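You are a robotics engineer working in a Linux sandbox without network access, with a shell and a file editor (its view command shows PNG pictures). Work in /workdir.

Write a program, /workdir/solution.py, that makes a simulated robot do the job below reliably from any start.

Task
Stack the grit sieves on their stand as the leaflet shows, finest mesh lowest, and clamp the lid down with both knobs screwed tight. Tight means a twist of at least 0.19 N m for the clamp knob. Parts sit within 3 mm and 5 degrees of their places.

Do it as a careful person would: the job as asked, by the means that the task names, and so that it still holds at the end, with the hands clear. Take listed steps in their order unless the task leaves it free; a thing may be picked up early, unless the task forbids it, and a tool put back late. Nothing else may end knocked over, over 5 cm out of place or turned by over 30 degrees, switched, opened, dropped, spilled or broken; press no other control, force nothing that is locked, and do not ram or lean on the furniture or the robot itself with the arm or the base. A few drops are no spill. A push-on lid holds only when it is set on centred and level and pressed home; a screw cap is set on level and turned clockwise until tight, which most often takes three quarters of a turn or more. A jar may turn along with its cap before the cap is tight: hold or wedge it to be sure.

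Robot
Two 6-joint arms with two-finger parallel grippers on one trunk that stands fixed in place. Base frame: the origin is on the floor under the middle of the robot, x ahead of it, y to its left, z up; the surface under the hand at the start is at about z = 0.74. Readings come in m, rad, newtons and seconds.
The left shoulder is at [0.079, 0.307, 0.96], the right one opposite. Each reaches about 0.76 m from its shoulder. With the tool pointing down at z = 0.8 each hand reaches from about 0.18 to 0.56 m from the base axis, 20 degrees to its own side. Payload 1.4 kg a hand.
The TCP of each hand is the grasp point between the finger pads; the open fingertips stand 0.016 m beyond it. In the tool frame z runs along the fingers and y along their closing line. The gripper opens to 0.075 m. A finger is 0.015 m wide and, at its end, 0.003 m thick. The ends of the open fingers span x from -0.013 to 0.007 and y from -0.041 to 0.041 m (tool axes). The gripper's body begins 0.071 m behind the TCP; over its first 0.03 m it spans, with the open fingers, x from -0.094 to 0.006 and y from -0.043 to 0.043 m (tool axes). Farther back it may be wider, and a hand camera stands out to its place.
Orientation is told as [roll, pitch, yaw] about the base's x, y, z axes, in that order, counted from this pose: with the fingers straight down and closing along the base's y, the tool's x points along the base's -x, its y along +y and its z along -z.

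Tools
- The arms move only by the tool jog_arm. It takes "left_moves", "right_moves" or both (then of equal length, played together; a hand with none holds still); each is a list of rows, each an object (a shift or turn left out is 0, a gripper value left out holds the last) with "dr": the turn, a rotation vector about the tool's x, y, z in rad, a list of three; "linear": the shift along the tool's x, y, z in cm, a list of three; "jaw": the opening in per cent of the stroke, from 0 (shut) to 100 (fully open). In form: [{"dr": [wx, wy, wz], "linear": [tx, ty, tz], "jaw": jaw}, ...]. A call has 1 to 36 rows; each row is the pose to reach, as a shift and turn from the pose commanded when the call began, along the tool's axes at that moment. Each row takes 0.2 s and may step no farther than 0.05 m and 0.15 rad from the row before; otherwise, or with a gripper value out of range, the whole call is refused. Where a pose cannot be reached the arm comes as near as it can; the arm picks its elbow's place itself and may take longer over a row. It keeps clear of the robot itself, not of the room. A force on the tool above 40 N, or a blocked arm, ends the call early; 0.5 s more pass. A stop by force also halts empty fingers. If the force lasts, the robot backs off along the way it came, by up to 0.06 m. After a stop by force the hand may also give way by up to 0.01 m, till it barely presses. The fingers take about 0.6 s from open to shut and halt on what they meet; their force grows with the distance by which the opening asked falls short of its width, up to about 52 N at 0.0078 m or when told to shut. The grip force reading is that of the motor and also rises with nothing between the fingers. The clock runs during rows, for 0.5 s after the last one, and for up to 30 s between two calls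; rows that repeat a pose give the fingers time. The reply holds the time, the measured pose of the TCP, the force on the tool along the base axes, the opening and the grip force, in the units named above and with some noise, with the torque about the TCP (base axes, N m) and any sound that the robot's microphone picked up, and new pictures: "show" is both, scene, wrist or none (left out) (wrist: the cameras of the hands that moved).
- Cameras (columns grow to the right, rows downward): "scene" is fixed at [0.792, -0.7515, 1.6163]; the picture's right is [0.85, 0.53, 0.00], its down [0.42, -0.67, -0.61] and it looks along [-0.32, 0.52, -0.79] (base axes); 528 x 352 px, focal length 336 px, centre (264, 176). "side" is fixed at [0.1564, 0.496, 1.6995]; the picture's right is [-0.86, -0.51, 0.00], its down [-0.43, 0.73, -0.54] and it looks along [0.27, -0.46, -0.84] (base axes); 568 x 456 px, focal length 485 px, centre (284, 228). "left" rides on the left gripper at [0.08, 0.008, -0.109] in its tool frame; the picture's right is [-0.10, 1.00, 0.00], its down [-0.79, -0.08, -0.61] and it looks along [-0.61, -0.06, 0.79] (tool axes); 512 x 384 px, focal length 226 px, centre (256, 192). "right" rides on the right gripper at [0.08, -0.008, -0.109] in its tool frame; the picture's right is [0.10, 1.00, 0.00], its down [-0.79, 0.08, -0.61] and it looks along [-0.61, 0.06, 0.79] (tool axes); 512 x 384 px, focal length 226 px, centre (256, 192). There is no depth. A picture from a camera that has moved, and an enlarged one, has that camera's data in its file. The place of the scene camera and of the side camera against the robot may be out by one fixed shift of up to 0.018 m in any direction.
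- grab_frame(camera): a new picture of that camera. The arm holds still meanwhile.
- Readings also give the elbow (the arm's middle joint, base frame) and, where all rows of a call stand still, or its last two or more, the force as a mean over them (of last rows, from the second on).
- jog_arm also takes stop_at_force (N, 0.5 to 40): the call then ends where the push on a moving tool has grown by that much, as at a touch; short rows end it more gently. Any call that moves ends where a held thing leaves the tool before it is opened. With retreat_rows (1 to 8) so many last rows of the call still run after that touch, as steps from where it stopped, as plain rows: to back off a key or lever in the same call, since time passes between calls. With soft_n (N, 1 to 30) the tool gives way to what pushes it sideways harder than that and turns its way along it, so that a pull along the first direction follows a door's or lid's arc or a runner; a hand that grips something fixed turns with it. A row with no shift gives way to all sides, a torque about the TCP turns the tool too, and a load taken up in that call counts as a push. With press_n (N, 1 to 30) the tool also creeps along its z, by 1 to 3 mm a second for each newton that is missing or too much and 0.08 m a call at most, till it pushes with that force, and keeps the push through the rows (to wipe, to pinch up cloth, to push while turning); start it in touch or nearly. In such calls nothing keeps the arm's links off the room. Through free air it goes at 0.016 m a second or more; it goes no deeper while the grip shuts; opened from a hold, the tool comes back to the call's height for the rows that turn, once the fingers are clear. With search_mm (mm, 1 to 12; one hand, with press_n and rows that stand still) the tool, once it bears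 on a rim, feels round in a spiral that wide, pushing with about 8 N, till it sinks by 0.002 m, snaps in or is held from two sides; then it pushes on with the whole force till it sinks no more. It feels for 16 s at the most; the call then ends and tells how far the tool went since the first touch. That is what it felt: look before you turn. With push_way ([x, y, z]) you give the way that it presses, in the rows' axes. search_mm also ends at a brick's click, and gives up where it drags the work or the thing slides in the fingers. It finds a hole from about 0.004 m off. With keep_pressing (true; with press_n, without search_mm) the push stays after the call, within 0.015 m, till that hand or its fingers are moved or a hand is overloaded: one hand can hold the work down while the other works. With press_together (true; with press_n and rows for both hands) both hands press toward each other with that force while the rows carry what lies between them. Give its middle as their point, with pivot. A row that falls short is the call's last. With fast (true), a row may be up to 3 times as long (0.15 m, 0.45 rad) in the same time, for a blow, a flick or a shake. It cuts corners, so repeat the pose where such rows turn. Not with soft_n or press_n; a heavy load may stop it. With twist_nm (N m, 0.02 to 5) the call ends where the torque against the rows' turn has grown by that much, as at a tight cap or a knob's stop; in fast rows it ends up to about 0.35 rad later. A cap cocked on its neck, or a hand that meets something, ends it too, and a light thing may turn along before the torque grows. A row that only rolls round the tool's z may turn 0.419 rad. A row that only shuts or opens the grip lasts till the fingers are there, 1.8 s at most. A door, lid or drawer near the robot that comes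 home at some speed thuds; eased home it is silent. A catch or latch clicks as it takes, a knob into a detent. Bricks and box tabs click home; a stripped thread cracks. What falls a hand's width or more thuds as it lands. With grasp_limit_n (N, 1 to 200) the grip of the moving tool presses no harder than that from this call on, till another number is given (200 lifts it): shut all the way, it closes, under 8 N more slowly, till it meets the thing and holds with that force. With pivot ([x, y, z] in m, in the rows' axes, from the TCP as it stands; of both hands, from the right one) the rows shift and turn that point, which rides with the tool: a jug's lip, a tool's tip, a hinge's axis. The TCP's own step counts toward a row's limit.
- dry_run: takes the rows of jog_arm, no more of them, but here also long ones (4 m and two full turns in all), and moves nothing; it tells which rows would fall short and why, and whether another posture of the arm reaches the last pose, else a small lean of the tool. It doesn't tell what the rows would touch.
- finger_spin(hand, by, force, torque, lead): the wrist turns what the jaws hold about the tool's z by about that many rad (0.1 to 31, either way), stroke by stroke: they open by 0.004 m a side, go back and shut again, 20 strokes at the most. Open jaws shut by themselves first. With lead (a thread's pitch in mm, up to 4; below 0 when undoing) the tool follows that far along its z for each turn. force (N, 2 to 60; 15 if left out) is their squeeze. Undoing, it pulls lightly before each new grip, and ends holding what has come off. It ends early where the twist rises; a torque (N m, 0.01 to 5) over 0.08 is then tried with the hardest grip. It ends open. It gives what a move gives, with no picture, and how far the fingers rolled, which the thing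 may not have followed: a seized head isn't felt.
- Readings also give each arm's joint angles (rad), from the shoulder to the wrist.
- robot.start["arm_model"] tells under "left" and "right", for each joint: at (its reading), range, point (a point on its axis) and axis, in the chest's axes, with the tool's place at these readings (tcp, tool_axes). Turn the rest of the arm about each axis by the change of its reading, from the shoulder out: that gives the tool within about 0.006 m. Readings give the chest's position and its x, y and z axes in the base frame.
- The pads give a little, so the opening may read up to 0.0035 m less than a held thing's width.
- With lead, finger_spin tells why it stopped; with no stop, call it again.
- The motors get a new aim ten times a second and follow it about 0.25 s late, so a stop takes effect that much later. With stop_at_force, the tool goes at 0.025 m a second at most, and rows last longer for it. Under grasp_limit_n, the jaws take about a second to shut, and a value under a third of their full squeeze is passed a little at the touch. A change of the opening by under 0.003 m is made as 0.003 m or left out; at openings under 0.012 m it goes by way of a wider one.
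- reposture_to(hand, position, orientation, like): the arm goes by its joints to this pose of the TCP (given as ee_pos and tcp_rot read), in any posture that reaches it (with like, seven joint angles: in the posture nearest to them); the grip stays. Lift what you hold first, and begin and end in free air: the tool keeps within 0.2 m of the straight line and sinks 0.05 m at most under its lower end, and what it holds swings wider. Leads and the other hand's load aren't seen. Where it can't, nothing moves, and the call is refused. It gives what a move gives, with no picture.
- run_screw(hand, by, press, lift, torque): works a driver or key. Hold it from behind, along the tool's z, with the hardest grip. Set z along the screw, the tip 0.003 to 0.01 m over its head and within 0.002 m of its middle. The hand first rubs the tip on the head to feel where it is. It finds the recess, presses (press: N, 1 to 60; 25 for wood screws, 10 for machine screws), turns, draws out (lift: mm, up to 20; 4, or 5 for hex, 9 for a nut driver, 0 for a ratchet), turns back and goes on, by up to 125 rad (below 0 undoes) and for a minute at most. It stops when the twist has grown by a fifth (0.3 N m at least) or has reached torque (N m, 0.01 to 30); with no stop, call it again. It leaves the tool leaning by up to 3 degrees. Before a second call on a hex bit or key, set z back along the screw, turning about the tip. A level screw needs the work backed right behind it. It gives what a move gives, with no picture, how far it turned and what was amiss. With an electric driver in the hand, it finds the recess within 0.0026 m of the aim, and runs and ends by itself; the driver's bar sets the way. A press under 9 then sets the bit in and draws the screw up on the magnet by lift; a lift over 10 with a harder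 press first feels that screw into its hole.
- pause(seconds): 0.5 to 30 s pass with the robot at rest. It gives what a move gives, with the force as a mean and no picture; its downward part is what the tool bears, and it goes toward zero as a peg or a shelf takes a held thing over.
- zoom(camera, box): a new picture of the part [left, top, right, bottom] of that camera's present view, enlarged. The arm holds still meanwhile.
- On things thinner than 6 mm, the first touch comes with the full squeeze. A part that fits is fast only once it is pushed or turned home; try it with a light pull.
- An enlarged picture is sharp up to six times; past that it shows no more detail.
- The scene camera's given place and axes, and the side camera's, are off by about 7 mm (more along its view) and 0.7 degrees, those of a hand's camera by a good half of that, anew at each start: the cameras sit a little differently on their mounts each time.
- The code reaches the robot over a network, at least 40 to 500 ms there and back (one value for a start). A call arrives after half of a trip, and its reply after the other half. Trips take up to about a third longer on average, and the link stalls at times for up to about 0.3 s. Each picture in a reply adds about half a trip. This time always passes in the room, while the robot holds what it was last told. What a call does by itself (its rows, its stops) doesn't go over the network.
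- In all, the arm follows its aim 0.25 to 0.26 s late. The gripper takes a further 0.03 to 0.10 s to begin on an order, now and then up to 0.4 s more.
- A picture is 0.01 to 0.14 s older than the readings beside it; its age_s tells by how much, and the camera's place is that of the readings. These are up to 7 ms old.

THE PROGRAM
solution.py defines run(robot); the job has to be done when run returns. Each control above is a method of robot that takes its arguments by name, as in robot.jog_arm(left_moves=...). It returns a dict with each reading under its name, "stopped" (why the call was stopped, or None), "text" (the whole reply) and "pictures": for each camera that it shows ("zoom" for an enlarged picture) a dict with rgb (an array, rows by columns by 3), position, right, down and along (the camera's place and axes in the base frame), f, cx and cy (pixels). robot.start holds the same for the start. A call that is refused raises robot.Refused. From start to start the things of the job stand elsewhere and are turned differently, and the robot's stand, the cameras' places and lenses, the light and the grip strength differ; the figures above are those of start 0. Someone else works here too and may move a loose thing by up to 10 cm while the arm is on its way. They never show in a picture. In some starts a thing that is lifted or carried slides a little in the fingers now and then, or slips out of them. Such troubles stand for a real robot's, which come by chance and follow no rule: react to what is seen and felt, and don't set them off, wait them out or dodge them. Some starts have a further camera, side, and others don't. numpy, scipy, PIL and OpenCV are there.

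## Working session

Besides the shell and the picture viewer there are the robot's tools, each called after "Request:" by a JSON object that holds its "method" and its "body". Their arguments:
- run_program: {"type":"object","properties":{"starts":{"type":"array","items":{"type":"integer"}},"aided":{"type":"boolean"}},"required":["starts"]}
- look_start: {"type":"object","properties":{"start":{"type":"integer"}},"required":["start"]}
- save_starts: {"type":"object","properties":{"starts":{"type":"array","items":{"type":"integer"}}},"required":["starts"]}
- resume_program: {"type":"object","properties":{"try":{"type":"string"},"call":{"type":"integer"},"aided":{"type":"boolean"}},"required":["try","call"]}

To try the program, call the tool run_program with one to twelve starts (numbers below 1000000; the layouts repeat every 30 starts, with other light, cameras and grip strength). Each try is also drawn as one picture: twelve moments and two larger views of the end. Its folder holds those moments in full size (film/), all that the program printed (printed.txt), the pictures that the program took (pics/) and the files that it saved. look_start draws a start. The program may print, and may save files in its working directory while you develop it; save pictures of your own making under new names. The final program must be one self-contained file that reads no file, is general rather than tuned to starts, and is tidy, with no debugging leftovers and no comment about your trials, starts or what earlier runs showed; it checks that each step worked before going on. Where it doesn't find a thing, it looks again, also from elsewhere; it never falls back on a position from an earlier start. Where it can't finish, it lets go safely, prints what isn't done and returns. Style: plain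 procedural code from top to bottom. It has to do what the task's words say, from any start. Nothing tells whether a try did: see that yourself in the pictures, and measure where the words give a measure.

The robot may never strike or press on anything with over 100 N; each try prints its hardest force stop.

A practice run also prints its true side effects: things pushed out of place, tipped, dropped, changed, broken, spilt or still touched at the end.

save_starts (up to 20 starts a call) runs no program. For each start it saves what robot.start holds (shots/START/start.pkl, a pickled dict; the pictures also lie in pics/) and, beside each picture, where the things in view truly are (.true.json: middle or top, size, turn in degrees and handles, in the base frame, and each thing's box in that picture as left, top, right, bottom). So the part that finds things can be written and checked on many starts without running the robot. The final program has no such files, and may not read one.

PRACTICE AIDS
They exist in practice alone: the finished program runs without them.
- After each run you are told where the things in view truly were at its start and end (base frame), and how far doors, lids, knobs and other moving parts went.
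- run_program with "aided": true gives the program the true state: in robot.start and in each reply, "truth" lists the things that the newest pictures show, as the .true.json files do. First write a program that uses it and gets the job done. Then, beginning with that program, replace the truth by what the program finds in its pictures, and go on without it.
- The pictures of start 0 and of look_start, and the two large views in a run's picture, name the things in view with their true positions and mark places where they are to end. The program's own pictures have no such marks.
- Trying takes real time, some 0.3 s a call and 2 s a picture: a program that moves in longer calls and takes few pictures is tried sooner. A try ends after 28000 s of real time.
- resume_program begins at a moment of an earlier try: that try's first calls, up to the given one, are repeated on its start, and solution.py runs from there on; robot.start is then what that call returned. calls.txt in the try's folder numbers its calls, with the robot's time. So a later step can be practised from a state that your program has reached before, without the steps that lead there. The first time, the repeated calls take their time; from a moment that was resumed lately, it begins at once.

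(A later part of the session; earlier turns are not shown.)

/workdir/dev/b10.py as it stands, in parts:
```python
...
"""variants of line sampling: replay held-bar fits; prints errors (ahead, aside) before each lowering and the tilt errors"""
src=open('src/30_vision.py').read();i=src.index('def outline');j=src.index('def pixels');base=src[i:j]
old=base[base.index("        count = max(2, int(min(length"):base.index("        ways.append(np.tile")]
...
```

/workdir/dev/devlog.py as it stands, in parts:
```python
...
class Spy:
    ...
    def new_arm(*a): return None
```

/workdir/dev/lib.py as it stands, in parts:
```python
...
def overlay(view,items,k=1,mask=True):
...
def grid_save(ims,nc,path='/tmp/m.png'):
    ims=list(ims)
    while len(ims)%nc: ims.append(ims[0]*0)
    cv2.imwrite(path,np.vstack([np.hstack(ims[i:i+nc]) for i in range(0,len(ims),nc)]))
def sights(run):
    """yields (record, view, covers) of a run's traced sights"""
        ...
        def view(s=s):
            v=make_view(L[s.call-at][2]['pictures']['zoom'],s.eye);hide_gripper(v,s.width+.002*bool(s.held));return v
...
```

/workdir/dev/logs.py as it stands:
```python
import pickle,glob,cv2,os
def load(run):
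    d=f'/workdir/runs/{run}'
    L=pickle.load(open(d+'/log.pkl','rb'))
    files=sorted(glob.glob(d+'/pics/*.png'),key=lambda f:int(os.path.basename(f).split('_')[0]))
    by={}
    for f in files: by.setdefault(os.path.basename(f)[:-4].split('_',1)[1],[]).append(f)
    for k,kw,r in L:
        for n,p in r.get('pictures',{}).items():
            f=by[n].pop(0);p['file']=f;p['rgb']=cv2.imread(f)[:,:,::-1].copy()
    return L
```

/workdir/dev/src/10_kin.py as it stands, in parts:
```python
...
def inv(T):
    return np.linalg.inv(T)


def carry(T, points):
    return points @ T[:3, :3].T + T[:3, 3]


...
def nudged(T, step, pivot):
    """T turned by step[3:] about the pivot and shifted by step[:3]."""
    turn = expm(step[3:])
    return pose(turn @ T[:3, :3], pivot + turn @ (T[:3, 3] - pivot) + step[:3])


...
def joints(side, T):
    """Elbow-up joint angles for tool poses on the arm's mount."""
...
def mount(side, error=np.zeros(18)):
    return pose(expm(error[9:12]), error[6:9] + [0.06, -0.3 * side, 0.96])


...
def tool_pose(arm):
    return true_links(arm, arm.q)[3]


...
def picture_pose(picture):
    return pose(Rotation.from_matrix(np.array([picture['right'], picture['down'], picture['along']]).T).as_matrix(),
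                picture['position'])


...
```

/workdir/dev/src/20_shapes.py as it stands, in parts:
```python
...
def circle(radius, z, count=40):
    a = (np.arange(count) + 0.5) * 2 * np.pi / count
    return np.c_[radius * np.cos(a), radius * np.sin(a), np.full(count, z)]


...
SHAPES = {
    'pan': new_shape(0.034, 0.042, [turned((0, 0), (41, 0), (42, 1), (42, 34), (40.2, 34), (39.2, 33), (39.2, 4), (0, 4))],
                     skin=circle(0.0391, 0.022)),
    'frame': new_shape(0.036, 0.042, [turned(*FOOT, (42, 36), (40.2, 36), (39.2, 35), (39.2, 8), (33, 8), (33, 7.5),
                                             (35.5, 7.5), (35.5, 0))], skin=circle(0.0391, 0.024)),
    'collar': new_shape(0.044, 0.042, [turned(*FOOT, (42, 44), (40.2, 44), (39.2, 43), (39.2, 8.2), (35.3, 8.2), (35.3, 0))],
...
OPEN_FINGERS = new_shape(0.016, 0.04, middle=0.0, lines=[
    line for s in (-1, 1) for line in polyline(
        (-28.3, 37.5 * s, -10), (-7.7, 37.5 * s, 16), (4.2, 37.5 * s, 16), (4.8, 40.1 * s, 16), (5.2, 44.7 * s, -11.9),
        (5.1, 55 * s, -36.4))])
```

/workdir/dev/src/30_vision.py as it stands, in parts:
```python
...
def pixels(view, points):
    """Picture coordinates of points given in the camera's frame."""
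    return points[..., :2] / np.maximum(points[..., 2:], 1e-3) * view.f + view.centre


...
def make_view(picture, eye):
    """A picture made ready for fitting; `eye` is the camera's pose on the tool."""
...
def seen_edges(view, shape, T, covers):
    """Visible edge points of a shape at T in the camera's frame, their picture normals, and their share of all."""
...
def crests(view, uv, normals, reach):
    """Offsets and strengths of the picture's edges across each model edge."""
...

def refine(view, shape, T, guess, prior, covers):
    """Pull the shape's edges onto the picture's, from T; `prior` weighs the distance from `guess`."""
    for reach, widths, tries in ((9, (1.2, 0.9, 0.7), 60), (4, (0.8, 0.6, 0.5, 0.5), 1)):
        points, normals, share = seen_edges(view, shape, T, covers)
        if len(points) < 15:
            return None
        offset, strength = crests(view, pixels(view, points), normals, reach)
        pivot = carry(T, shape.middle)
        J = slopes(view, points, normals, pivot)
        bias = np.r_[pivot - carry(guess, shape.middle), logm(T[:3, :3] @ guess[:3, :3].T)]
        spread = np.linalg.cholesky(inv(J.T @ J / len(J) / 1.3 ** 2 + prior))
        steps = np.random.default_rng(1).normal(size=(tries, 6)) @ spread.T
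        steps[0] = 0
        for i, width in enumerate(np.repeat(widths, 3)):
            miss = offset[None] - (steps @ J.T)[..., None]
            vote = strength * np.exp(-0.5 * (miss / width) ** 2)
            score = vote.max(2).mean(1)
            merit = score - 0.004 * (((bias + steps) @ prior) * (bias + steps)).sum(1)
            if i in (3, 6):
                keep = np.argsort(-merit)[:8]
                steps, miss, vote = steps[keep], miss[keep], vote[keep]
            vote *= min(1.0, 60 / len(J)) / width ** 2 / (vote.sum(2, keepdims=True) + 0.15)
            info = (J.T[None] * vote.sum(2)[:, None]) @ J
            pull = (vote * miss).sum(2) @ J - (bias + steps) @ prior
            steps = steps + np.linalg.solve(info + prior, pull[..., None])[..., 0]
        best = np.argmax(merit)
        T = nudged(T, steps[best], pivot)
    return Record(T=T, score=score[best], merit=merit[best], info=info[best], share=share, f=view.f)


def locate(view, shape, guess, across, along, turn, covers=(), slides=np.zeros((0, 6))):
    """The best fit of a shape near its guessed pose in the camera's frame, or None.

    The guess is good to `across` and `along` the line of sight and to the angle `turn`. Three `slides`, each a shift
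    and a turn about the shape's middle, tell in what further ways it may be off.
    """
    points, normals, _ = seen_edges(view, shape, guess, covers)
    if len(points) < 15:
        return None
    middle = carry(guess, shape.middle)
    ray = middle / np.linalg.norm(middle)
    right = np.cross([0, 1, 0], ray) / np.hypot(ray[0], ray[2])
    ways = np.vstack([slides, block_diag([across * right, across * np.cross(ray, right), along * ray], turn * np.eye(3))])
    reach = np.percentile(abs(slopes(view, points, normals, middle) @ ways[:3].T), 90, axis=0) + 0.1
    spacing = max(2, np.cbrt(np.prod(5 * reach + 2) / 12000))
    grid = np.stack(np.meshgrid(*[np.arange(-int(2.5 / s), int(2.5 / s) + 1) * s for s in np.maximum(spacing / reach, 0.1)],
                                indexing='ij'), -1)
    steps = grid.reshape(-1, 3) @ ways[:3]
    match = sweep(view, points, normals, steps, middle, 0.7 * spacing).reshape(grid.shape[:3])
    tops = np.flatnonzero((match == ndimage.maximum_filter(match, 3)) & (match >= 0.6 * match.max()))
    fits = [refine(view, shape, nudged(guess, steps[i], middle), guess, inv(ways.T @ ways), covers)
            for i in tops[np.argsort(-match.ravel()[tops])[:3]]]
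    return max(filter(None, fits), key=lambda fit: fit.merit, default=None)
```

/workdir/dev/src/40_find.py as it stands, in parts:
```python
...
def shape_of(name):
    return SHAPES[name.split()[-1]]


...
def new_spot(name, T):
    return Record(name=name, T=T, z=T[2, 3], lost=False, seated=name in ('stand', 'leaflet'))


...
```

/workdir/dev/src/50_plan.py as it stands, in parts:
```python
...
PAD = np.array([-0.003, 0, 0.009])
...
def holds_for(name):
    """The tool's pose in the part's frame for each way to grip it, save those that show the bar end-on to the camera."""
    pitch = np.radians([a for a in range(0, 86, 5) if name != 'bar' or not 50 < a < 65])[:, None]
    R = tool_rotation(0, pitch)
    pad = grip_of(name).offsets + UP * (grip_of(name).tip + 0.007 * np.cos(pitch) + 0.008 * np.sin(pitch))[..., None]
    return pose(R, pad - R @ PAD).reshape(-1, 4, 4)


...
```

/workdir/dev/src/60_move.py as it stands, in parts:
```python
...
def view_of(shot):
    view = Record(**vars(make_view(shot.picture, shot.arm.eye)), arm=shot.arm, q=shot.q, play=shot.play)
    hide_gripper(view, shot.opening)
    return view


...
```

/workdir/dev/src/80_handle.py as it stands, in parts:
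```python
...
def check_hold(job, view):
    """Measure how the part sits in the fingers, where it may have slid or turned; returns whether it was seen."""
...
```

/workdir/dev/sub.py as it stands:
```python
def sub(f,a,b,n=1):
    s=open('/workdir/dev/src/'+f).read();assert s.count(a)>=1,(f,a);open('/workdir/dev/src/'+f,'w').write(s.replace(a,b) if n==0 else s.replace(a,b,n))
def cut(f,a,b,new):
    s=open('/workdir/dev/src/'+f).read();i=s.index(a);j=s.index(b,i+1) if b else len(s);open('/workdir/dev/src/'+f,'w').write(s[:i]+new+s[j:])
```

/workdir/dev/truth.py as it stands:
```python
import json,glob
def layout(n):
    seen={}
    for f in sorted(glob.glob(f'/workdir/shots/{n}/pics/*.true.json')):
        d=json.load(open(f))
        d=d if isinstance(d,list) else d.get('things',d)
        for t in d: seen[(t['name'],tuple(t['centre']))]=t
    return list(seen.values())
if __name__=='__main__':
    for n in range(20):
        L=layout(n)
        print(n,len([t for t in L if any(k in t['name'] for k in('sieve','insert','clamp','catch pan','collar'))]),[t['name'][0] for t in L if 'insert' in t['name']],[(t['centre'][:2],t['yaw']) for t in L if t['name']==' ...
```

```bash
cd /workdir/dev; export OMP_NUM_THREADS=1; cat > h1.py <<'EOF'
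exec(open('/workdir/dev/lib.py').read())
import json
def trace(*a,**k): pass
def snap(*a,**k): pass
P='/workdir/runs/038_start227/pics/'
def pic(n):
    d=json.load(open(P+f'{n:03d}_zoom.json'));d['rgb']=cv2.imread(P+f'{n:03d}_zoom.png')[:,:,::-1];return d
start=pickle.load(open('/workdir/shots/17/start.pkl','rb'))
arm=new_arm(start,'right',1.0)
ns=sorted(int(f.split('_')[0]) for f in os.listdir(P) if f.endswith('zoom.png'))
for n in ns[:20]:
    p=pic(n)
    if p['position'][1]<0 and p['f']>520:
        fit=locate(make_view(p,arm.lens.T),OPEN_FINGERS,inv(arm.lens.T),.003,.008,.006);print(n,fit.score);arm.eye=inv(fit.T)
bar=new_spot('bar',np.eye(4));job=Record(things=[bar]);arm.part=bar;arm.width=.0225
H=holds_for('bar');pit=np.degrees(np.arccos(-H[:,2,2]));hold0=H[(abs(pit-45)<1)][0]
def setup(n):
    p=pic(n);arm.q=joints(1.,inv(mount(1.))@picture_pose(p)@inv(arm.lens.T))
    return view_of(Record(picture=p,arm=arm,q=arm.q,play=0,opening=.0245))
def say(h): return 'pitch %5.1f pad %s'%(np.degrees(np.arccos(-h[2,2])),np.round(1000*carry(h,PAD),1))
if __name__=='__main__':
    arm.hold=hold0;ims=[]
    _sight=sight
    def sight(*a,**k):
        f=_sight(*a,**k);print('    ',f and (round(f.score,2),round(f.merit,2),round(f.share,2),say(inv(f.world)@tool_pose(arm))),end='');return f
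    for n in (404,410,414,417,425,429,434,436,439,443,445,452,457,460,462,529,531,548,551):
        v=setup(n);print(n,end='');check_hold(job,v);print(' =>',say(arm.hold))
        if n in(404,414,417,445,462,551): ims.append(overlay(v,[(SHAPES['bar'],inv(arm.hold@arm.eye),(0,0,255))]))
    grid_save(ims,3)
EOF
python h1.py | sed 's/np.float64//g'
```

```text
40 0.8533372445291583
404     ((0.76), (0.75), (0.75), 'pitch  45.2 pad [-86.9  -0.4  16.2]')     ((0.76), (0.76), (0.75), 'pitch  45.2 pad [-87.   -0.4  16.3]') => pitch  45.2 pad [-86.9  -0.4  16.2]
410     ((0.75), (0.75), (0.72), 'pitch  45.2 pad [-88.1  -0.5  16.6]')     ((0.76), (0.75), (0.72), 'pitch  45.2 pad [-88.1  -0.5  16.6]') => pitch  45.2 pad [-88.1  -0.5  16.6]
414     ((0.77), (0.77), (0.73), 'pitch  45.3 pad [-87.6  -0.4  16.5]')     ((0.76), (0.76), (0.73), 'pitch  45.3 pad [-87.6  -0.4  16.5]') => pitch  45.3 pad [-87.6  -0.4  16.5]
417     ((0.71), (0.71), (0.73), 'pitch  45.5 pad [-87.3  -0.4  16.4]')     ((0.72), (0.72), (0.73), 'pitch  45.5 pad [-87.3  -0.4  16.4]') => pitch  45.5 pad [-87.3  -0.4  16.4]
425     ((0.72), (0.72), (0.74), 'pitch  45.7 pad [-86.6  -0.1  16.2]')     ((0.72), (0.72), (0.74), 'pitch  45.7 pad [-86.5  -0.1  16.2]') => pitch  45.7 pad [-86.6  -0.1  16.2]
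429     ((0.74), (0.74), (0.73), 'pitch  45.6 pad [-87.6  -0.4  16.5]')     ((0.74), (0.74), (0.73), 'pitch  45.6 pad [-87.7  -0.4  16.5]') => pitch  45.6 pad [-87.6  -0.4  16.5]
434     ((0.75), (0.75), (0.72), 'pitch  45.7 pad [-88.1  -0.5  16.6]')     ((0.75), (0.75), (0.73), 'pitch  45.7 pad [-88.   -0.5  16.6]') => pitch  45.7 pad [-88.1  -0.5  16.6]
436     ((0.72), (0.72), (0.71), 'pitch  45.7 pad [-87.7  -0.5  16.5]')     ((0.72), (0.72), (0.72), 'pitch  45.7 pad [-87.6  -0.4  16.5]') => pitch  45.7 pad [-87.7  -0.5  16.5]
439     ((0.76), (0.76), (0.71), 'pitch  45.7 pad [-88.1  -0.5  16.6]')     ((0.85), (0.84), (0.79), 'pitch  46.5 pad [-94.6   0.2  18. ]') => pitch  46.5 pad [-94.6   0.2  18. ]
443     ((0.74), (0.69), (0.74), 'pitch  45.8 pad [-87.9  -0.5  16.6]')     ((0.75), (0.74), (0.74), 'pitch  45.8 pad [-87.7  -0.4  16.5]') => pitch  45.8 pad [-87.9  -0.5  16.6]
445     ((0.69), (0.69), (0.73), 'pitch  45.8 pad [-87.2  -0.4  16.3]')     ((0.75), (0.74), (0.81), 'pitch  46.3 pad [-94.2   0.1  17.9]') => pitch  46.3 pad [-94.2   0.1  17.9]
452     ((0.76), (0.72), (0.43), 'pitch  45.6 pad [-88.3  -0.6  16.6]')     ((0.82), (0.82), (0.81), 'pitch  46.4 pad [-94.8   0.2  18. ]') => pitch  45.6 pad [-88.3  -0.6  16.6]
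457     ((0.72), (0.72), (0.43), 'pitch  45.5 pad [-88.2  -0.6  16.6]')     ((0.79), (0.78), (0.8), 'pitch  46.3 pad [-94.8   0.2  18. ]') => pitch  46.3 pad [-94.8   0.2  18. ]
460     ((0.74), (0.69), (0.44), 'pitch  45.6 pad [-88.6  -0.6  16.7]')     ((0.81), (0.81), (0.81), 'pitch  46.3 pad [-94.7   0.2  18. ]') => pitch  46.3 pad [-94.7   0.2  18. ]
462     ((0.71), (0.67), (0.73), 'pitch  45.9 pad [-88.7  -0.6  16.7]')     ((0.65), (0.64), (0.75), 'pitch  46.0 pad [-87.6   0.   16.4]') => pitch  45.9 pad [-88.7  -0.6  16.7]
529     ((0.65), (0.64), (0.69), 'pitch  47.8 pad [-89.   -0.7  16.6]')     ((0.72), (0.72), (0.72), 'pitch  48.1 pad [-88.8  -0.6  16.5]') => pitch  48.1 pad [-88.8  -0.6  16.5]
531     ((0.68), (0.68), (0.74), 'pitch  49.0 pad [-89.   -0.6  16.5]')     ((0.68), (0.68), (0.75), 'pitch  49.0 pad [-89.   -0.6  16.5]') => pitch  49.0 pad [-89.   -0.6  16.5]
548     ((0.74), (0.74), (0.75), 'pitch  49.2 pad [-87.9  -0.4  16.2]')     ((0.74), (0.73), (0.74), 'pitch  49.2 pad [-87.9  -0.4  16.2]') => pitch  49.2 pad [-87.9  -0.4  16.2]
551     ((0.62), (0.62), (0.75), 'pitch  49.3 pad [-89.8  -0.6  16.4]')     ((0.63), (0.63), (0.74), 'pitch  49.2 pad [-90.   -0.7  16.5]') => pitch  49.3 pad [-89.8  -0.6  16.4]
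```

View /tmp/m.png

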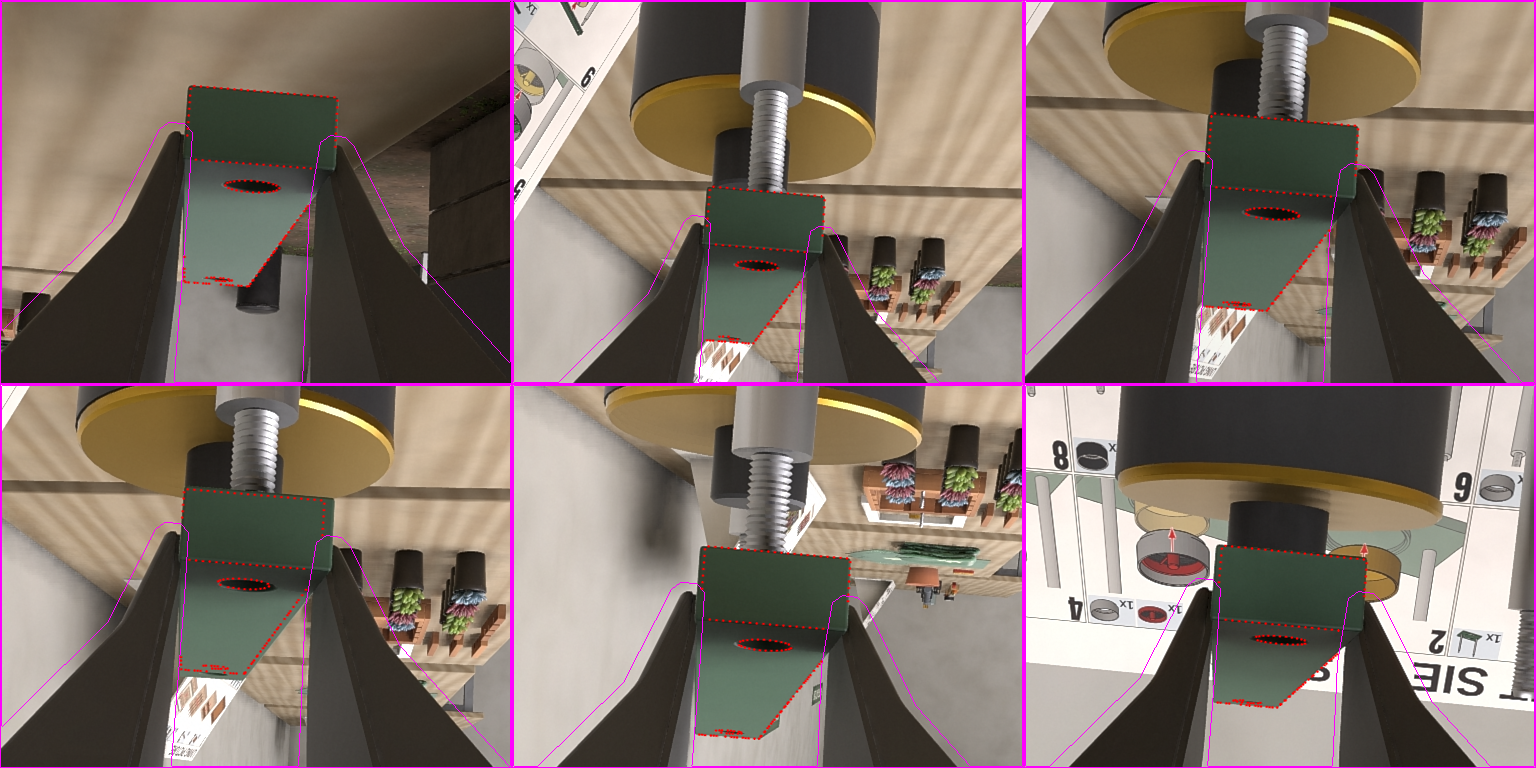

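```bash
cd /workdir/dev; export OMP_NUM_THREADS=1; cat > h2.py <<'EOF'
__name__='x';exec(open('/workdir/dev/h1.py').read())
arm.hold=hold0;fits=[];_s=sight
def sight(*a,**k):
    f=_s(*a,**k);fits.append(f);return f
ims=[]
for n in (404,410,414,417,425,429,434,436,439):
    v=setup(n);check_hold(job,v)
print(v.f,v.grain)
for f in fits[-2:]:
    p,nr,sh=seen_edges(v,SHAPES['bar'],f.T,[]);uv=pixels(v,p);o,s=crests(v,uv,nr,4);vote=(s*np.exp(-.5*(o/.5)**2)).max(1);print(len(p),vote.mean(),f.score)
    k=4;im=cv2.resize(np.uint8(255*(v.rgb[:,:,::-1]/255)**.7),None,fx=k,fy=k,interpolation=cv2.INTER_CUBIC)
    for a,w in zip((uv+.5)*k-.5,vote): cv2.circle(im,tuple(np.round(a).astype(int)),2,(0,int(255*w),int(255*(1-w))),-1)
    c=(uv.mean(0)*k).astype(int) if not ims else c;ims.append(im[-640:,c[0]-350:c[0]+350])
grid_save(ims,2)
EOF
python h2.py
```

```text
40 0.8533372445291583
681.7 0.00883207842707634
97 0.74639151573536 0.7630305515421582
100 0.18022939656933906 0.850647478651474
```

View /tmp/m.png

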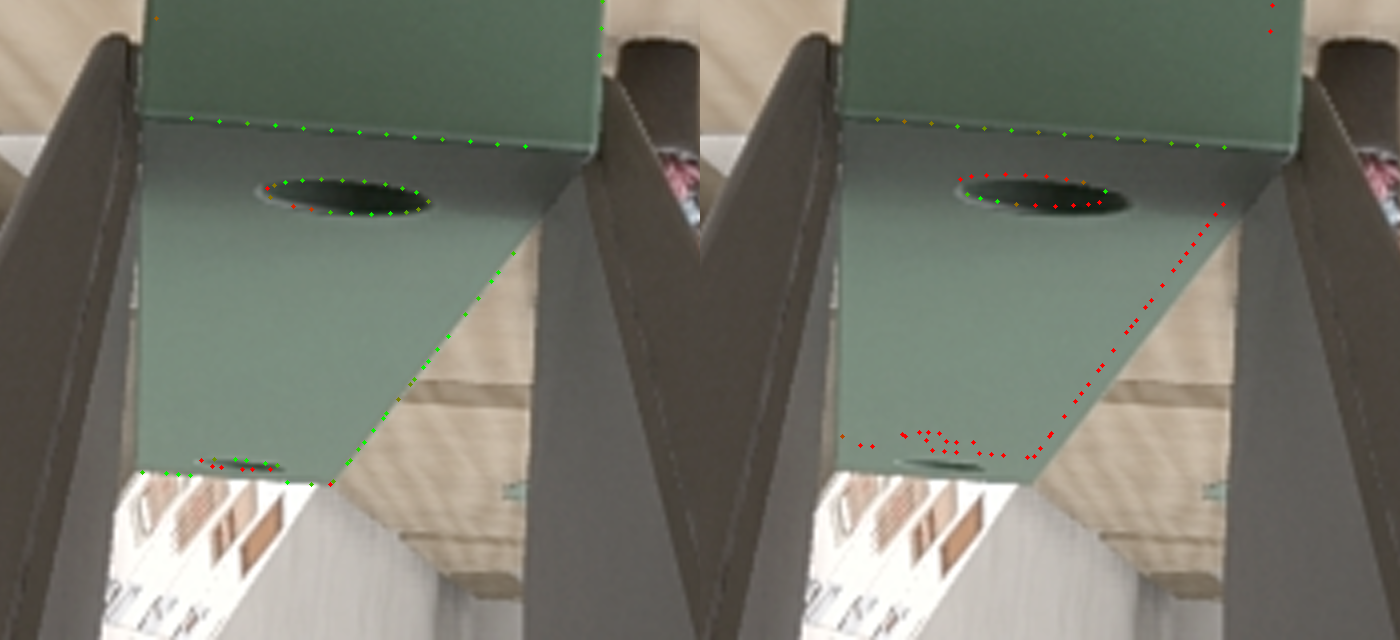

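```bash
cd /workdir/dev; export OMP_NUM_THREADS=1; grep -n "refine(" src/*.py; cat devlog.py | sed -n '/def snap/,/^def [a-r]/p'; cat logs.py; python - <<'EOF'
from sub import *
sub('30_vision.py','''def refine(view, shape, T, guess, prior, covers):
    """Pull the shape's edges onto the picture's, from T; `prior` weighs the distance from `guess`."""
    for reach, widths, tries in ((9, (1.2, 0.9, 0.7), 60), (4, (0.8, 0.6, 0.5, 0.5), 1)):''','''def refine(view, shape, T, guess, prior, covers, enough):
    """Pull the shape's edges onto the picture's, from T; `prior` weighs the distance from `guess`.

    A pose that shows fewer than `enough` edge points scores less, or it would gain by hiding those that don't match.
    """
    for reach, widths, tries in [(9, (1.2, 0.9, 0.7), 60)] + 3 * [(4, (0.8, 0.6, 0.5, 0.5), 1)]:''')
sub('30_vision.py','score = vote.max(2).mean(1)','score = vote.max(2).sum(1) / max(len(points), enough)')
sub('30_vision.py','''        T = nudged(T, steps[best], pivot)
''','''        T = nudged(T, steps[best], pivot)
        if tries == 1 and np.linalg.norm(steps[best, 3:]) < 0.03:
            break
''')
sub('30_vision.py','inv(ways.T @ ways), covers)','inv(ways.T @ ways), covers, 0.85 * len(points))')
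EOF
python h1.py | sed 's/np.float64//g'
```

```text
src/30_vision.py:167:def refine(view, shape, T, guess, prior, covers):
src/30_vision.py:217:    fits = [refine(view, shape, nudged(guess, steps[i], middle), guess, inv(ways.T @ ways), covers)
def snap(view, thing, T, fit, covers, sds=None, options=None):
    SIGHTS.append(dict(call=_CALLS[0], no=_SN[0], name=thing.name, T=T, camera=camera_of(view), fit=fit and Record(**{k: v for k, v in vars(fit).items() if k != "view"}), sds=sds, options=options, hand=view.arm.hand, eye=view.arm.eye, width=view.arm.width,
        held=view.arm.part and view.arm.part.name, covers=[([k for k, v in SHAPES.items() if v is s][0], C) for s, C in covers]))
    im = view.rgb[:, :, ::-1].astype(np.uint8).copy()
    if fit:
        for a in pixels(view, seen_edges(view, shape_of(thing.name), fit.T, covers)[0]):
            cv2.circle(im, tuple(np.round(a * 16).astype(int)), 8, (0, 255, 0), -1, cv2.LINE_AA, 4)
    name = 'v%04d_%d.jpg' % (_CALLS[0], _SN[0]); _SN[0] += 1
    if SNAPS: cv2.imwrite(name, im)
    sd = fit and 1000 * np.sqrt(np.diag(camera_of(view)[:3, :3] @ np.linalg.inv(fit.info + np.diag([1e4] * 3 + [1e3] * 3))[:3, :3] @ camera_of(view)[:3, :3].T))
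    trace('see', thing.name, *(('none',) if not fit else ('sc %.2f sh %.2f' % (fit.score, fit.share), 'd', np.round(1000 * (fit.world - T)[:3, 3], 1), 'tilt %.1f' % np.degrees(tilt_of(fit.world)), 'sd', np.round(sd, 1))), name, level=2)
SNAPS = True
LOG = []
def _strip(r):
    r = dict(r)
    r['pictures'] = {k: {a: b for a, b in p.items() if a != 'rgb'} for k, p in r.get('pictures', {}).items()}
    return r
class Spy:
    def __init__(s, robot):
        s._r = robot; s.start = robot.start; s.Refused = robot.Refused; LOG.append(('start', {}, _strip(robot.start)))
    def __getattr__(s, name):
        def f(**kw):
            _CALLS[0] += 1
            r = getattr(s._r, name)(**kw); LOG.append((name, kw, _strip(r)))
            if r.get('truth'): _LAST['truth'] = r['truth']
            for line in r.get('text', '').split('\n'):
                if 'sound' in line or 'heard' in line: trace('SOUND', line)
            return r
        return f
_run = run
def run(robot):
import pickle,glob,cv2,os
def load(run):
    d=f'/workdir/runs/{run}'
    L=pickle.load(open(d+'/log.pkl','rb'))
    files=sorted(glob.glob(d+'/pics/*.png'),key=lambda f:int(os.path.basename(f).split('_')[0]))
    by={}
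    for f in files: by.setdefault(os.path.basename(f)[:-4].split('_',1)[1],[]).append(f)
    for k,kw,r in L:
        for n,p in r.get('pictures',{}).items():
            f=by[n].pop(0);p['file']=f;p['rgb']=cv2.imread(f)[:,:,::-1].copy()
    return L
40 0.8533372445291583
404     ((0.76), (0.75), (0.75), 'pitch  45.2 pad [-86.9  -0.4  16.2]')     ((0.76), (0.76), (0.75), 'pitch  45.2 pad [-87.   -0.4  16.3]') => pitch  45.2 pad [-86.9  -0.4  16.2]
410     ((0.75), (0.75), (0.72), 'pitch  45.2 pad [-88.1  -0.5  16.6]')     ((0.76), (0.75), (0.72), 'pitch  45.2 pad [-88.1  -0.5  16.6]') => pitch  45.2 pad [-88.1  -0.5  16.6]
414     ((0.77), (0.77), (0.73), 'pitch  45.3 pad [-87.6  -0.4  16.5]')     ((0.76), (0.76), (0.73), 'pitch  45.3 pad [-87.6  -0.4  16.5]') => pitch  45.3 pad [-87.6  -0.4  16.5]
417     ((0.71), (0.71), (0.73), 'pitch  45.5 pad [-87.3  -0.4  16.4]')     ((0.72), (0.72), (0.73), 'pitch  45.5 pad [-87.3  -0.4  16.4]') => pitch  45.5 pad [-87.3  -0.4  16.4]
425     ((0.72), (0.72), (0.74), 'pitch  45.7 pad [-86.6  -0.1  16.2]')     ((0.72), (0.72), (0.74), 'pitch  45.7 pad [-86.5  -0.1  16.2]') => pitch  45.7 pad [-86.6  -0.1  16.2]
429     ((0.74), (0.74), (0.73), 'pitch  45.6 pad [-87.6  -0.4  16.5]')     ((0.74), (0.74), (0.73), 'pitch  45.6 pad [-87.7  -0.4  16.5]') => pitch  45.6 pad [-87.6  -0.4  16.5]
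434     ((0.75), (0.75), (0.72), 'pitch  45.7 pad [-88.1  -0.5  16.6]')     ((0.75), (0.75), (0.73), 'pitch  45.7 pad [-88.   -0.5  16.6]') => pitch  45.7 pad [-88.1  -0.5  16.6]
436     ((0.72), (0.72), (0.71), 'pitch  45.7 pad [-87.7  -0.5  16.5]')     ((0.72), (0.72), (0.72), 'pitch  45.7 pad [-87.6  -0.4  16.5]') => pitch  45.7 pad [-87.7  -0.5  16.5]
439     ((0.76), (0.76), (0.71), 'pitch  45.7 pad [-88.1  -0.5  16.6]')     ((0.76), (0.76), (0.72), 'pitch  45.7 pad [-88.1  -0.5  16.6]') => pitch  45.7 pad [-88.1  -0.5  16.6]
443     ((0.75), (0.75), (0.74), 'pitch  45.8 pad [-87.6  -0.4  16.5]')     ((0.75), (0.75), (0.73), 'pitch  45.8 pad [-87.6  -0.4  16.5]') => pitch  45.8 pad [-87.6  -0.4  16.5]
445     ((0.69), (0.68), (0.73), 'pitch  45.8 pad [-87.3  -0.4  16.4]')     ((0.69), (0.69), (0.74), 'pitch  45.8 pad [-87.2  -0.4  16.3]') => pitch  45.8 pad [-87.3  -0.4  16.4]
452     ((0.76), (0.76), (0.43), 'pitch  45.6 pad [-88.   -0.5  16.5]')     ((0.75), (0.75), (0.43), 'pitch  45.7 pad [-88.2  -0.6  16.6]') => pitch  45.6 pad [-88.   -0.5  16.5]
457     ((0.72), (0.72), (0.44), 'pitch  45.5 pad [-88.2  -0.6  16.6]')     ((0.73), (0.73), (0.43), 'pitch  45.5 pad [-88.2  -0.6  16.6]') => pitch  45.5 pad [-88.2  -0.6  16.6]
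460     ((0.74), (0.74), (0.44), 'pitch  45.5 pad [-88.2  -0.6  16.6]')     ((0.74), (0.74), (0.44), 'pitch  45.6 pad [-88.3  -0.6  16.6]') => pitch  45.5 pad [-88.2  -0.6  16.6]
462     ((0.72), (0.72), (0.72), 'pitch  45.9 pad [-88.3  -0.6  16.6]')     ((0.72), (0.72), (0.72), 'pitch  46.0 pad [-88.2  -0.6  16.6]') => pitch  45.9 pad [-88.3  -0.6  16.6]
529     ((0.66), (0.65), (0.68), 'pitch  47.6 pad [-89.   -0.7  16.6]')     ((0.72), (0.72), (0.72), 'pitch  48.1 pad [-88.8  -0.6  16.5]') => pitch  48.1 pad [-88.8  -0.6  16.5]
531     ((0.68), (0.68), (0.74), 'pitch  49.0 pad [-89.   -0.6  16.5]')     ((0.68), (0.68), (0.75), 'pitch  49.0 pad [-89.   -0.6  16.5]') => pitch  49.0 pad [-89.   -0.6  16.5]
548     ((0.74), (0.74), (0.75), 'pitch  49.2 pad [-87.9  -0.4  16.2]')     ((0.73), (0.73), (0.74), 'pitch  49.2 pad [-87.9  -0.4  16.2]') => pitch  49.2 pad [-87.9  -0.4  16.2]
551     ((0.62), (0.62), (0.75), 'pitch  49.3 pad [-89.8  -0.6  16.4]')     ((0.64), (0.63), (0.75), 'pitch  49.2 pad [-90.3  -0.7  16.5]') => pitch  49.3 pad [-89.8  -0.6  16.4]
```

```bash
cd /workdir/dev; export OMP_NUM_THREADS=1; cat > h3.py <<'EOF'
__name__='x';exec(open('/workdir/dev/h1.py').read())
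arm.hold=hold0;check_hold(job,setup(404));good=arm.hold
for label in('new','old'):
    if label=='old': exec(open('/workdir/dev/src_bak10/30_vision.py').read())
    rng=np.random.default_rng(0);out=[]
    for n in (414,417,439,443,445):
        v=setup(n)
        for k in range(12):
            arm.hold=nudged(good,np.r_[rng.normal(size=3)*.0004,rng.normal(size=3)*.004],good[:3,3]);check_hold(job,v)
            if np.linalg.norm(carry(arm.hold,PAD)-carry(good,PAD))>.003 or abs(arm.hold-good).max()>.04: out.append((n,say(arm.hold)))
    print(label,len(out),'of 60',out[:12])
EOF
python h3.py &
cat > h4.py <<'EOF'
from lib import *
"""logged sights again with the present code"""
n=0;ch=0
for d in sorted(sum([glob.glob(f'/workdir/runs/{r}*') for r in sys.argv[2:]],[])):
    run=d.split('/')[-1]
    if not os.path.exists(d+'/sights.pkl'): continue
    for i,s in enumerate(sights(run)):
        if not s.fit or (s.name!='bar' and i%int(sys.argv[1])) or s.sds==(0.003,0.002,0.01): continue
        f=locate(s.view(),shape_of(s.name),inv(s.camera)@s.T,*s.sds,s.cov,**s.options);n+=1
        if not f or abs(f.score-s.fit.score)>.03 or np.linalg.norm((f.T-s.fit.T)[:3,3])>.0005:
            ch+=1;print(run[:3],run[9:],s.call,s.no,s.name,'held',s.held,'slid' if s.options else '','old %.2f'%s.fit.score,np.round(1000*(s.fit.world-s.T)[:3,3],1),'new',f and '%.2f'%f.score,f and np.round(1000*(s.camera@f.T-s.T)[:3,3],1),flush=True)
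print(n,ch)
EOF
timeout 550 python h4.py 4 034 > /tmp/h4.txt; wait; wc -l /tmp/h4.txt; head -70 /tmp/h4.txt; tail -1 /tmp/h4.txt
```

```text
40 0.8533372445291583
new 0 of 60 []
old 5 of 60 [(439, 'pitch  46.2 pad [-94.6   0.2  18. ]'), (439, 'pitch  46.4 pad [-94.6   0.2  18. ]'), (439, 'pitch  46.4 pad [-94.6   0.2  18. ]'), (439, 'pitch  46.5 pad [-94.6   0.2  18. ]'), (439, 'pitch  46.4 pad [-94.6   0.2  18. ]')]
150 /tmp/h4.txt
034 158 427 188 bar held None  old 0.68 [-1.1  2.  -0.1] new 0.63 [-1.   1.9 -0.1]
034 158 440 192 bar held bar  old 0.58 [ 0.3  1.6 -0.5] new 0.62 [ 0.1  1.5 -0.5]
034 158 445 194 bar held bar  old 0.67 [-0.2  0.3 -0. ] new 0.61 [-0.1  0.  -0. ]
034 158 445 195 bar held bar slid old 0.67 [-0.2  0.3 -0.1] new 0.61 [-0.1  0.  -0. ]
034 158 460 200 bar held bar  old 0.62 [-0.2 -0.3  0. ] new 0.68 [-0.3  0.2 -0.1]
034 158 460 201 bar held bar slid old 0.62 [-0.2 -0.3  0. ] new 0.65 [-0.2 -0.2  0. ]
034 158 463 202 bar held bar  old 0.72 [-0.2 -0.2  0.1] new 0.69 [-0.2 -0.   0.1]
034 158 463 203 bar held bar slid old 0.72 [-0.2 -0.2  0.1] new 0.69 [-0.2 -0.   0.1]
034 158 466 204 bar held bar  old 0.65 [-0.1 -0.3  0.1] new 0.62 [-0.1 -0.2  0. ]
034 158 466 205 bar held bar slid old 0.65 [-0.2 -0.4  0.1] new 0.61 [ 0.1 -0.2  0. ]
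034 158 470 206 bar held None  old 0.56 [ 0.7  0.  -1.1] new 0.48 [ 0.9  0.4 -1.2]
034 159 362 172 collar held lid  old 0.70 [-0.9  2.2  0.9] new 0.67 [-0.9  2.2  0.9]
034 159 385 182 bar held bar  old 0.67 [ 1.8  0.9 -1.3] new 0.64 [ 1.8  0.9 -1.3]
034 159 385 183 bar held bar slid old 0.67 [ 1.8  0.9 -1.3] new 0.64 [ 1.8  0.9 -1.3]
034 159 387 184 bar held bar  old 0.71 [-1.4 -1.1  0.3] new 0.64 [ 0.   0.  -0.1]
034 159 387 185 bar held bar slid old 0.71 [-1.4 -1.1  0.3] new 0.64 [ 0.   0.  -0.1]
034 159 390 186 bar held bar  old 0.64 [-0.1 -0.2  0.1] new 0.64 [ 3.1  2.6 -0.9]
034 159 393 188 bar held None  old 0.68 [2.7 0.4 0.1] new 0.65 [3.  0.6 0.2]
034 159 396 189 bar held None  old 0.66 [ 0.  -0.2  0.3] new 0.61 [-0.  -0.2  0.3]
034 159 403 191 bar held bar  old 0.42 [ 0.9 -0.8 -2.2] new 0.74 [ 2.1 -0.  -3.2]
034 159 403 192 bar held bar slid old 0.79 [ 2.1 -0.  -3.2] new 0.74 [ 2.1 -0.  -3.2]
034 159 413 194 bar held bar  old 0.77 [-0.1 -0.3 -0.1] new 0.72 [-0.1 -0.5 -0.1]
034 159 413 195 bar held bar slid old 0.78 [-0.1 -0.3 -0.1] new 0.72 [-0.1 -0.5 -0.1]
034 159 425 200 bar held bar  old 0.66 [ 0.   0.2 -0. ] new 0.61 [ 0.   0.2 -0. ]
034 159 425 201 bar held bar slid old 0.72 [-0.3 10.5  1.2] new 0.61 [ 0.   0.1 -0. ]
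034 159 436 203 bar held bar  old 0.76 [-0.1  0.2  0.1] new 0.55 [-0.   0.2  0.1]
034 159 436 204 bar held bar slid old 0.76 [-0.1  0.3  0.7] new 0.55 [-0.   0.2  1.7]
034 159 442 205 bar held bar  old 0.58 [-0.2 -1.1 -0.3] new 0.41 [-0.1  0.4 -0.5]
034 159 442 206 bar held bar slid old 0.70 [-0.3  7.6  5. ] new 0.76 [  0.1 -10.2   0.9]
034 159 448 207 bar held bar  old 0.56 [0.  0.1 1.8] new 0.27 [-1.5  1.2 -5.6]
034 159 448 208 bar held bar slid old 0.43 [ 2.6 -6.2 -0.2] new 0.72 [  1.  -15.8   0.4]
034 159 453 209 bar held bar  old 0.41 [0.7 2.3 0.1] new 0.41 [0.5 2.9 0.2]
034 159 453 210 bar held bar slid old 0.42 [  1.8 -14.8  -4.7] new 0.40 [  0.8 -14.7  -3.2]
034 159 456 211 bar held bar  old 0.50 [-2.8 -3.  -2.3] new 0.41 [-0.1  1.4  0.1]
034 159 456 212 bar held bar slid old 0.25 [  0.4   1.2 -11.3] new 0.28 [  0.6 -13.  -11.4]
034 159 461 213 bar held bar  old 0.52 [0.6 0.2 0. ] new 0.57 [ 1.  -1.8 -0.1]
034 159 461 214 bar held bar slid old 0.70 [ 0.6 -1.2 -0.1] new 0.55 [ 0.5  0.5 -0. ]
034 159 464 215 bar held bar  old 0.49 [0.2 0.1 0.2] new 0.51 [-0.1  1.4  0.2]
034 159 464 216 bar held bar slid old 0.49 [-0.1  1.4  0.2] new 0.43 [-0.1  1.4  0.2]
034 159 475 218 bar held bar  old 0.69 [-2.  -0.4  0. ] new 0.59 [ 0.1 -0.1  0. ]
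034 159 475 219 bar held bar slid old 0.53 [-0.1  0.6  0.1] new 0.48 [ 0.1 -0.3  0.1]
034 159 480 220 bar held bar  old 0.45 [0.4 0.2 0.1] new 0.56 [ 2.2 -0.4  0. ]
034 159 480 221 bar held bar slid old 0.68 [ 0.1 -1.5  0. ] new 0.47 [-0.3  3.2  0. ]
034 159 485 222 bar held bar  old 0.67 [-0.6  0.5  0. ] new 0.55 [1.5 1.5 0. ]
034 159 485 223 bar held bar slid old 0.68 [ 0.4 -0.9  0. ] new 0.47 [ 0.  10.1  0.1]
034 159 489 224 bar held bar  old 0.44 [-0.2  0.8  0.1] new 0.54 [1.9 1.4 0. ]
034 159 489 225 bar held bar slid old 0.67 [-0.2 -0.1  0. ] new 0.36 [0.1 0.9 0. ]
034 159 492 226 bar held bar  old 0.42 [ 0.4 -0.   0.3] new 0.46 [3.5 3.  0.4]
034 159 492 227 bar held bar slid old 0.61 [ 0.4 -6.   0. ] new 0.33 [0.1 5.1 0.5]
034 159 503 229 bar held bar  old 0.63 [-1.5 -1.2  0.1] new 0.40 [ 0.2 -0.3  0.1]
034 159 503 230 bar held bar slid old 0.66 [ 0.6 -7.2  0.1] new 0.38 [ 0.7 -7.5  0.1]
034 159 506 231 bar held bar  old 0.42 [0.4 0.3 0. ] new 0.42 [ 1.4 -3.7  0. ]
034 159 506 232 bar held bar slid old 0.65 [ 0.5  0.5 -0. ] new 0.39 [ 0.1 -7.1  0.2]
034 159 510 233 bar held bar  old 0.62 [-0.4 -0.6  0. ] new 0.37 [ 0.4 -0.6  0. ]
034 159 510 234 bar held bar slid old 0.62 [ 0.3 -4.5  0. ] new 0.37 [-0.1 -7.4  0. ]
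034 159 515 235 bar held bar  old 0.58 [-1.6 -0.5  0. ] new 0.41 [-0.8 -4.2  0.1]
034 159 515 236 bar held bar slid old 0.64 [ 1.3 -3.8  0. ] new 0.42 [ 0.3 -6.8  0.1]
034 159 520 237 bar held bar  old 0.61 [0.7 0.5 0. ] new 0.43 [ 1.3 -3.2  0. ]
034 159 520 238 bar held bar slid old 0.62 [ 1.2 -3.4  0. ] new 0.37 [0.3 0.  0. ]
034 159 523 239 bar held bar  old 0.52 [ 0.7  0.6 -0.8] new 0.32 [-1.1  2.  -0.7]
034 159 523 240 bar held bar slid old 0.52 [ 0.5  1.  -0.8] new 0.32 [-0.3  0.3 -0.8]
034 159 526 241 bar held bar  old 0.15 [ 1.  -2.6 -3. ] new 0.20 [ 1.  -2.7 -3. ]
034 159 526 242 bar held bar slid old 0.42 [ 1.1 -5.1 -7.5] new 0.38 [ 1.3 -5.4 -7.5]
034 159 529 243 bar held None  old 0.18 [-0.7  1.5 -0.9] new 0.18 [ 0.3  1.5 -1. ]
034 159 533 244 bar held None  old 0.11 [ 4.3 -2.8  3.9] new 0.12 [3.  2.4 3.1]
034 159 537 245 bar held None  old 0.10 [ 2.8  4.3 -0.9] new 0.09 [ 3.3  3.6 -1.3]
034 159 564 247 bar held None  old 0.13 [4.  1.7 6. ] new 0.13 [6.1 2.3 7.9]
034 161 428 205 bar held bar  old 0.69 [ 2.  -5.2  1.2] new 0.66 [ 2.  -5.2  1.2]
034 161 450 219 bar held bar slid old 0.71 [0.3 1.3 0.3] new 0.70 [0.  0.5 0.1]
034 161 455 222 bar held None  old 0.63 [ 0.4  1.1 -0.2] new 0.60 [ 0.3  1.1 -0.2]
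916 149
```

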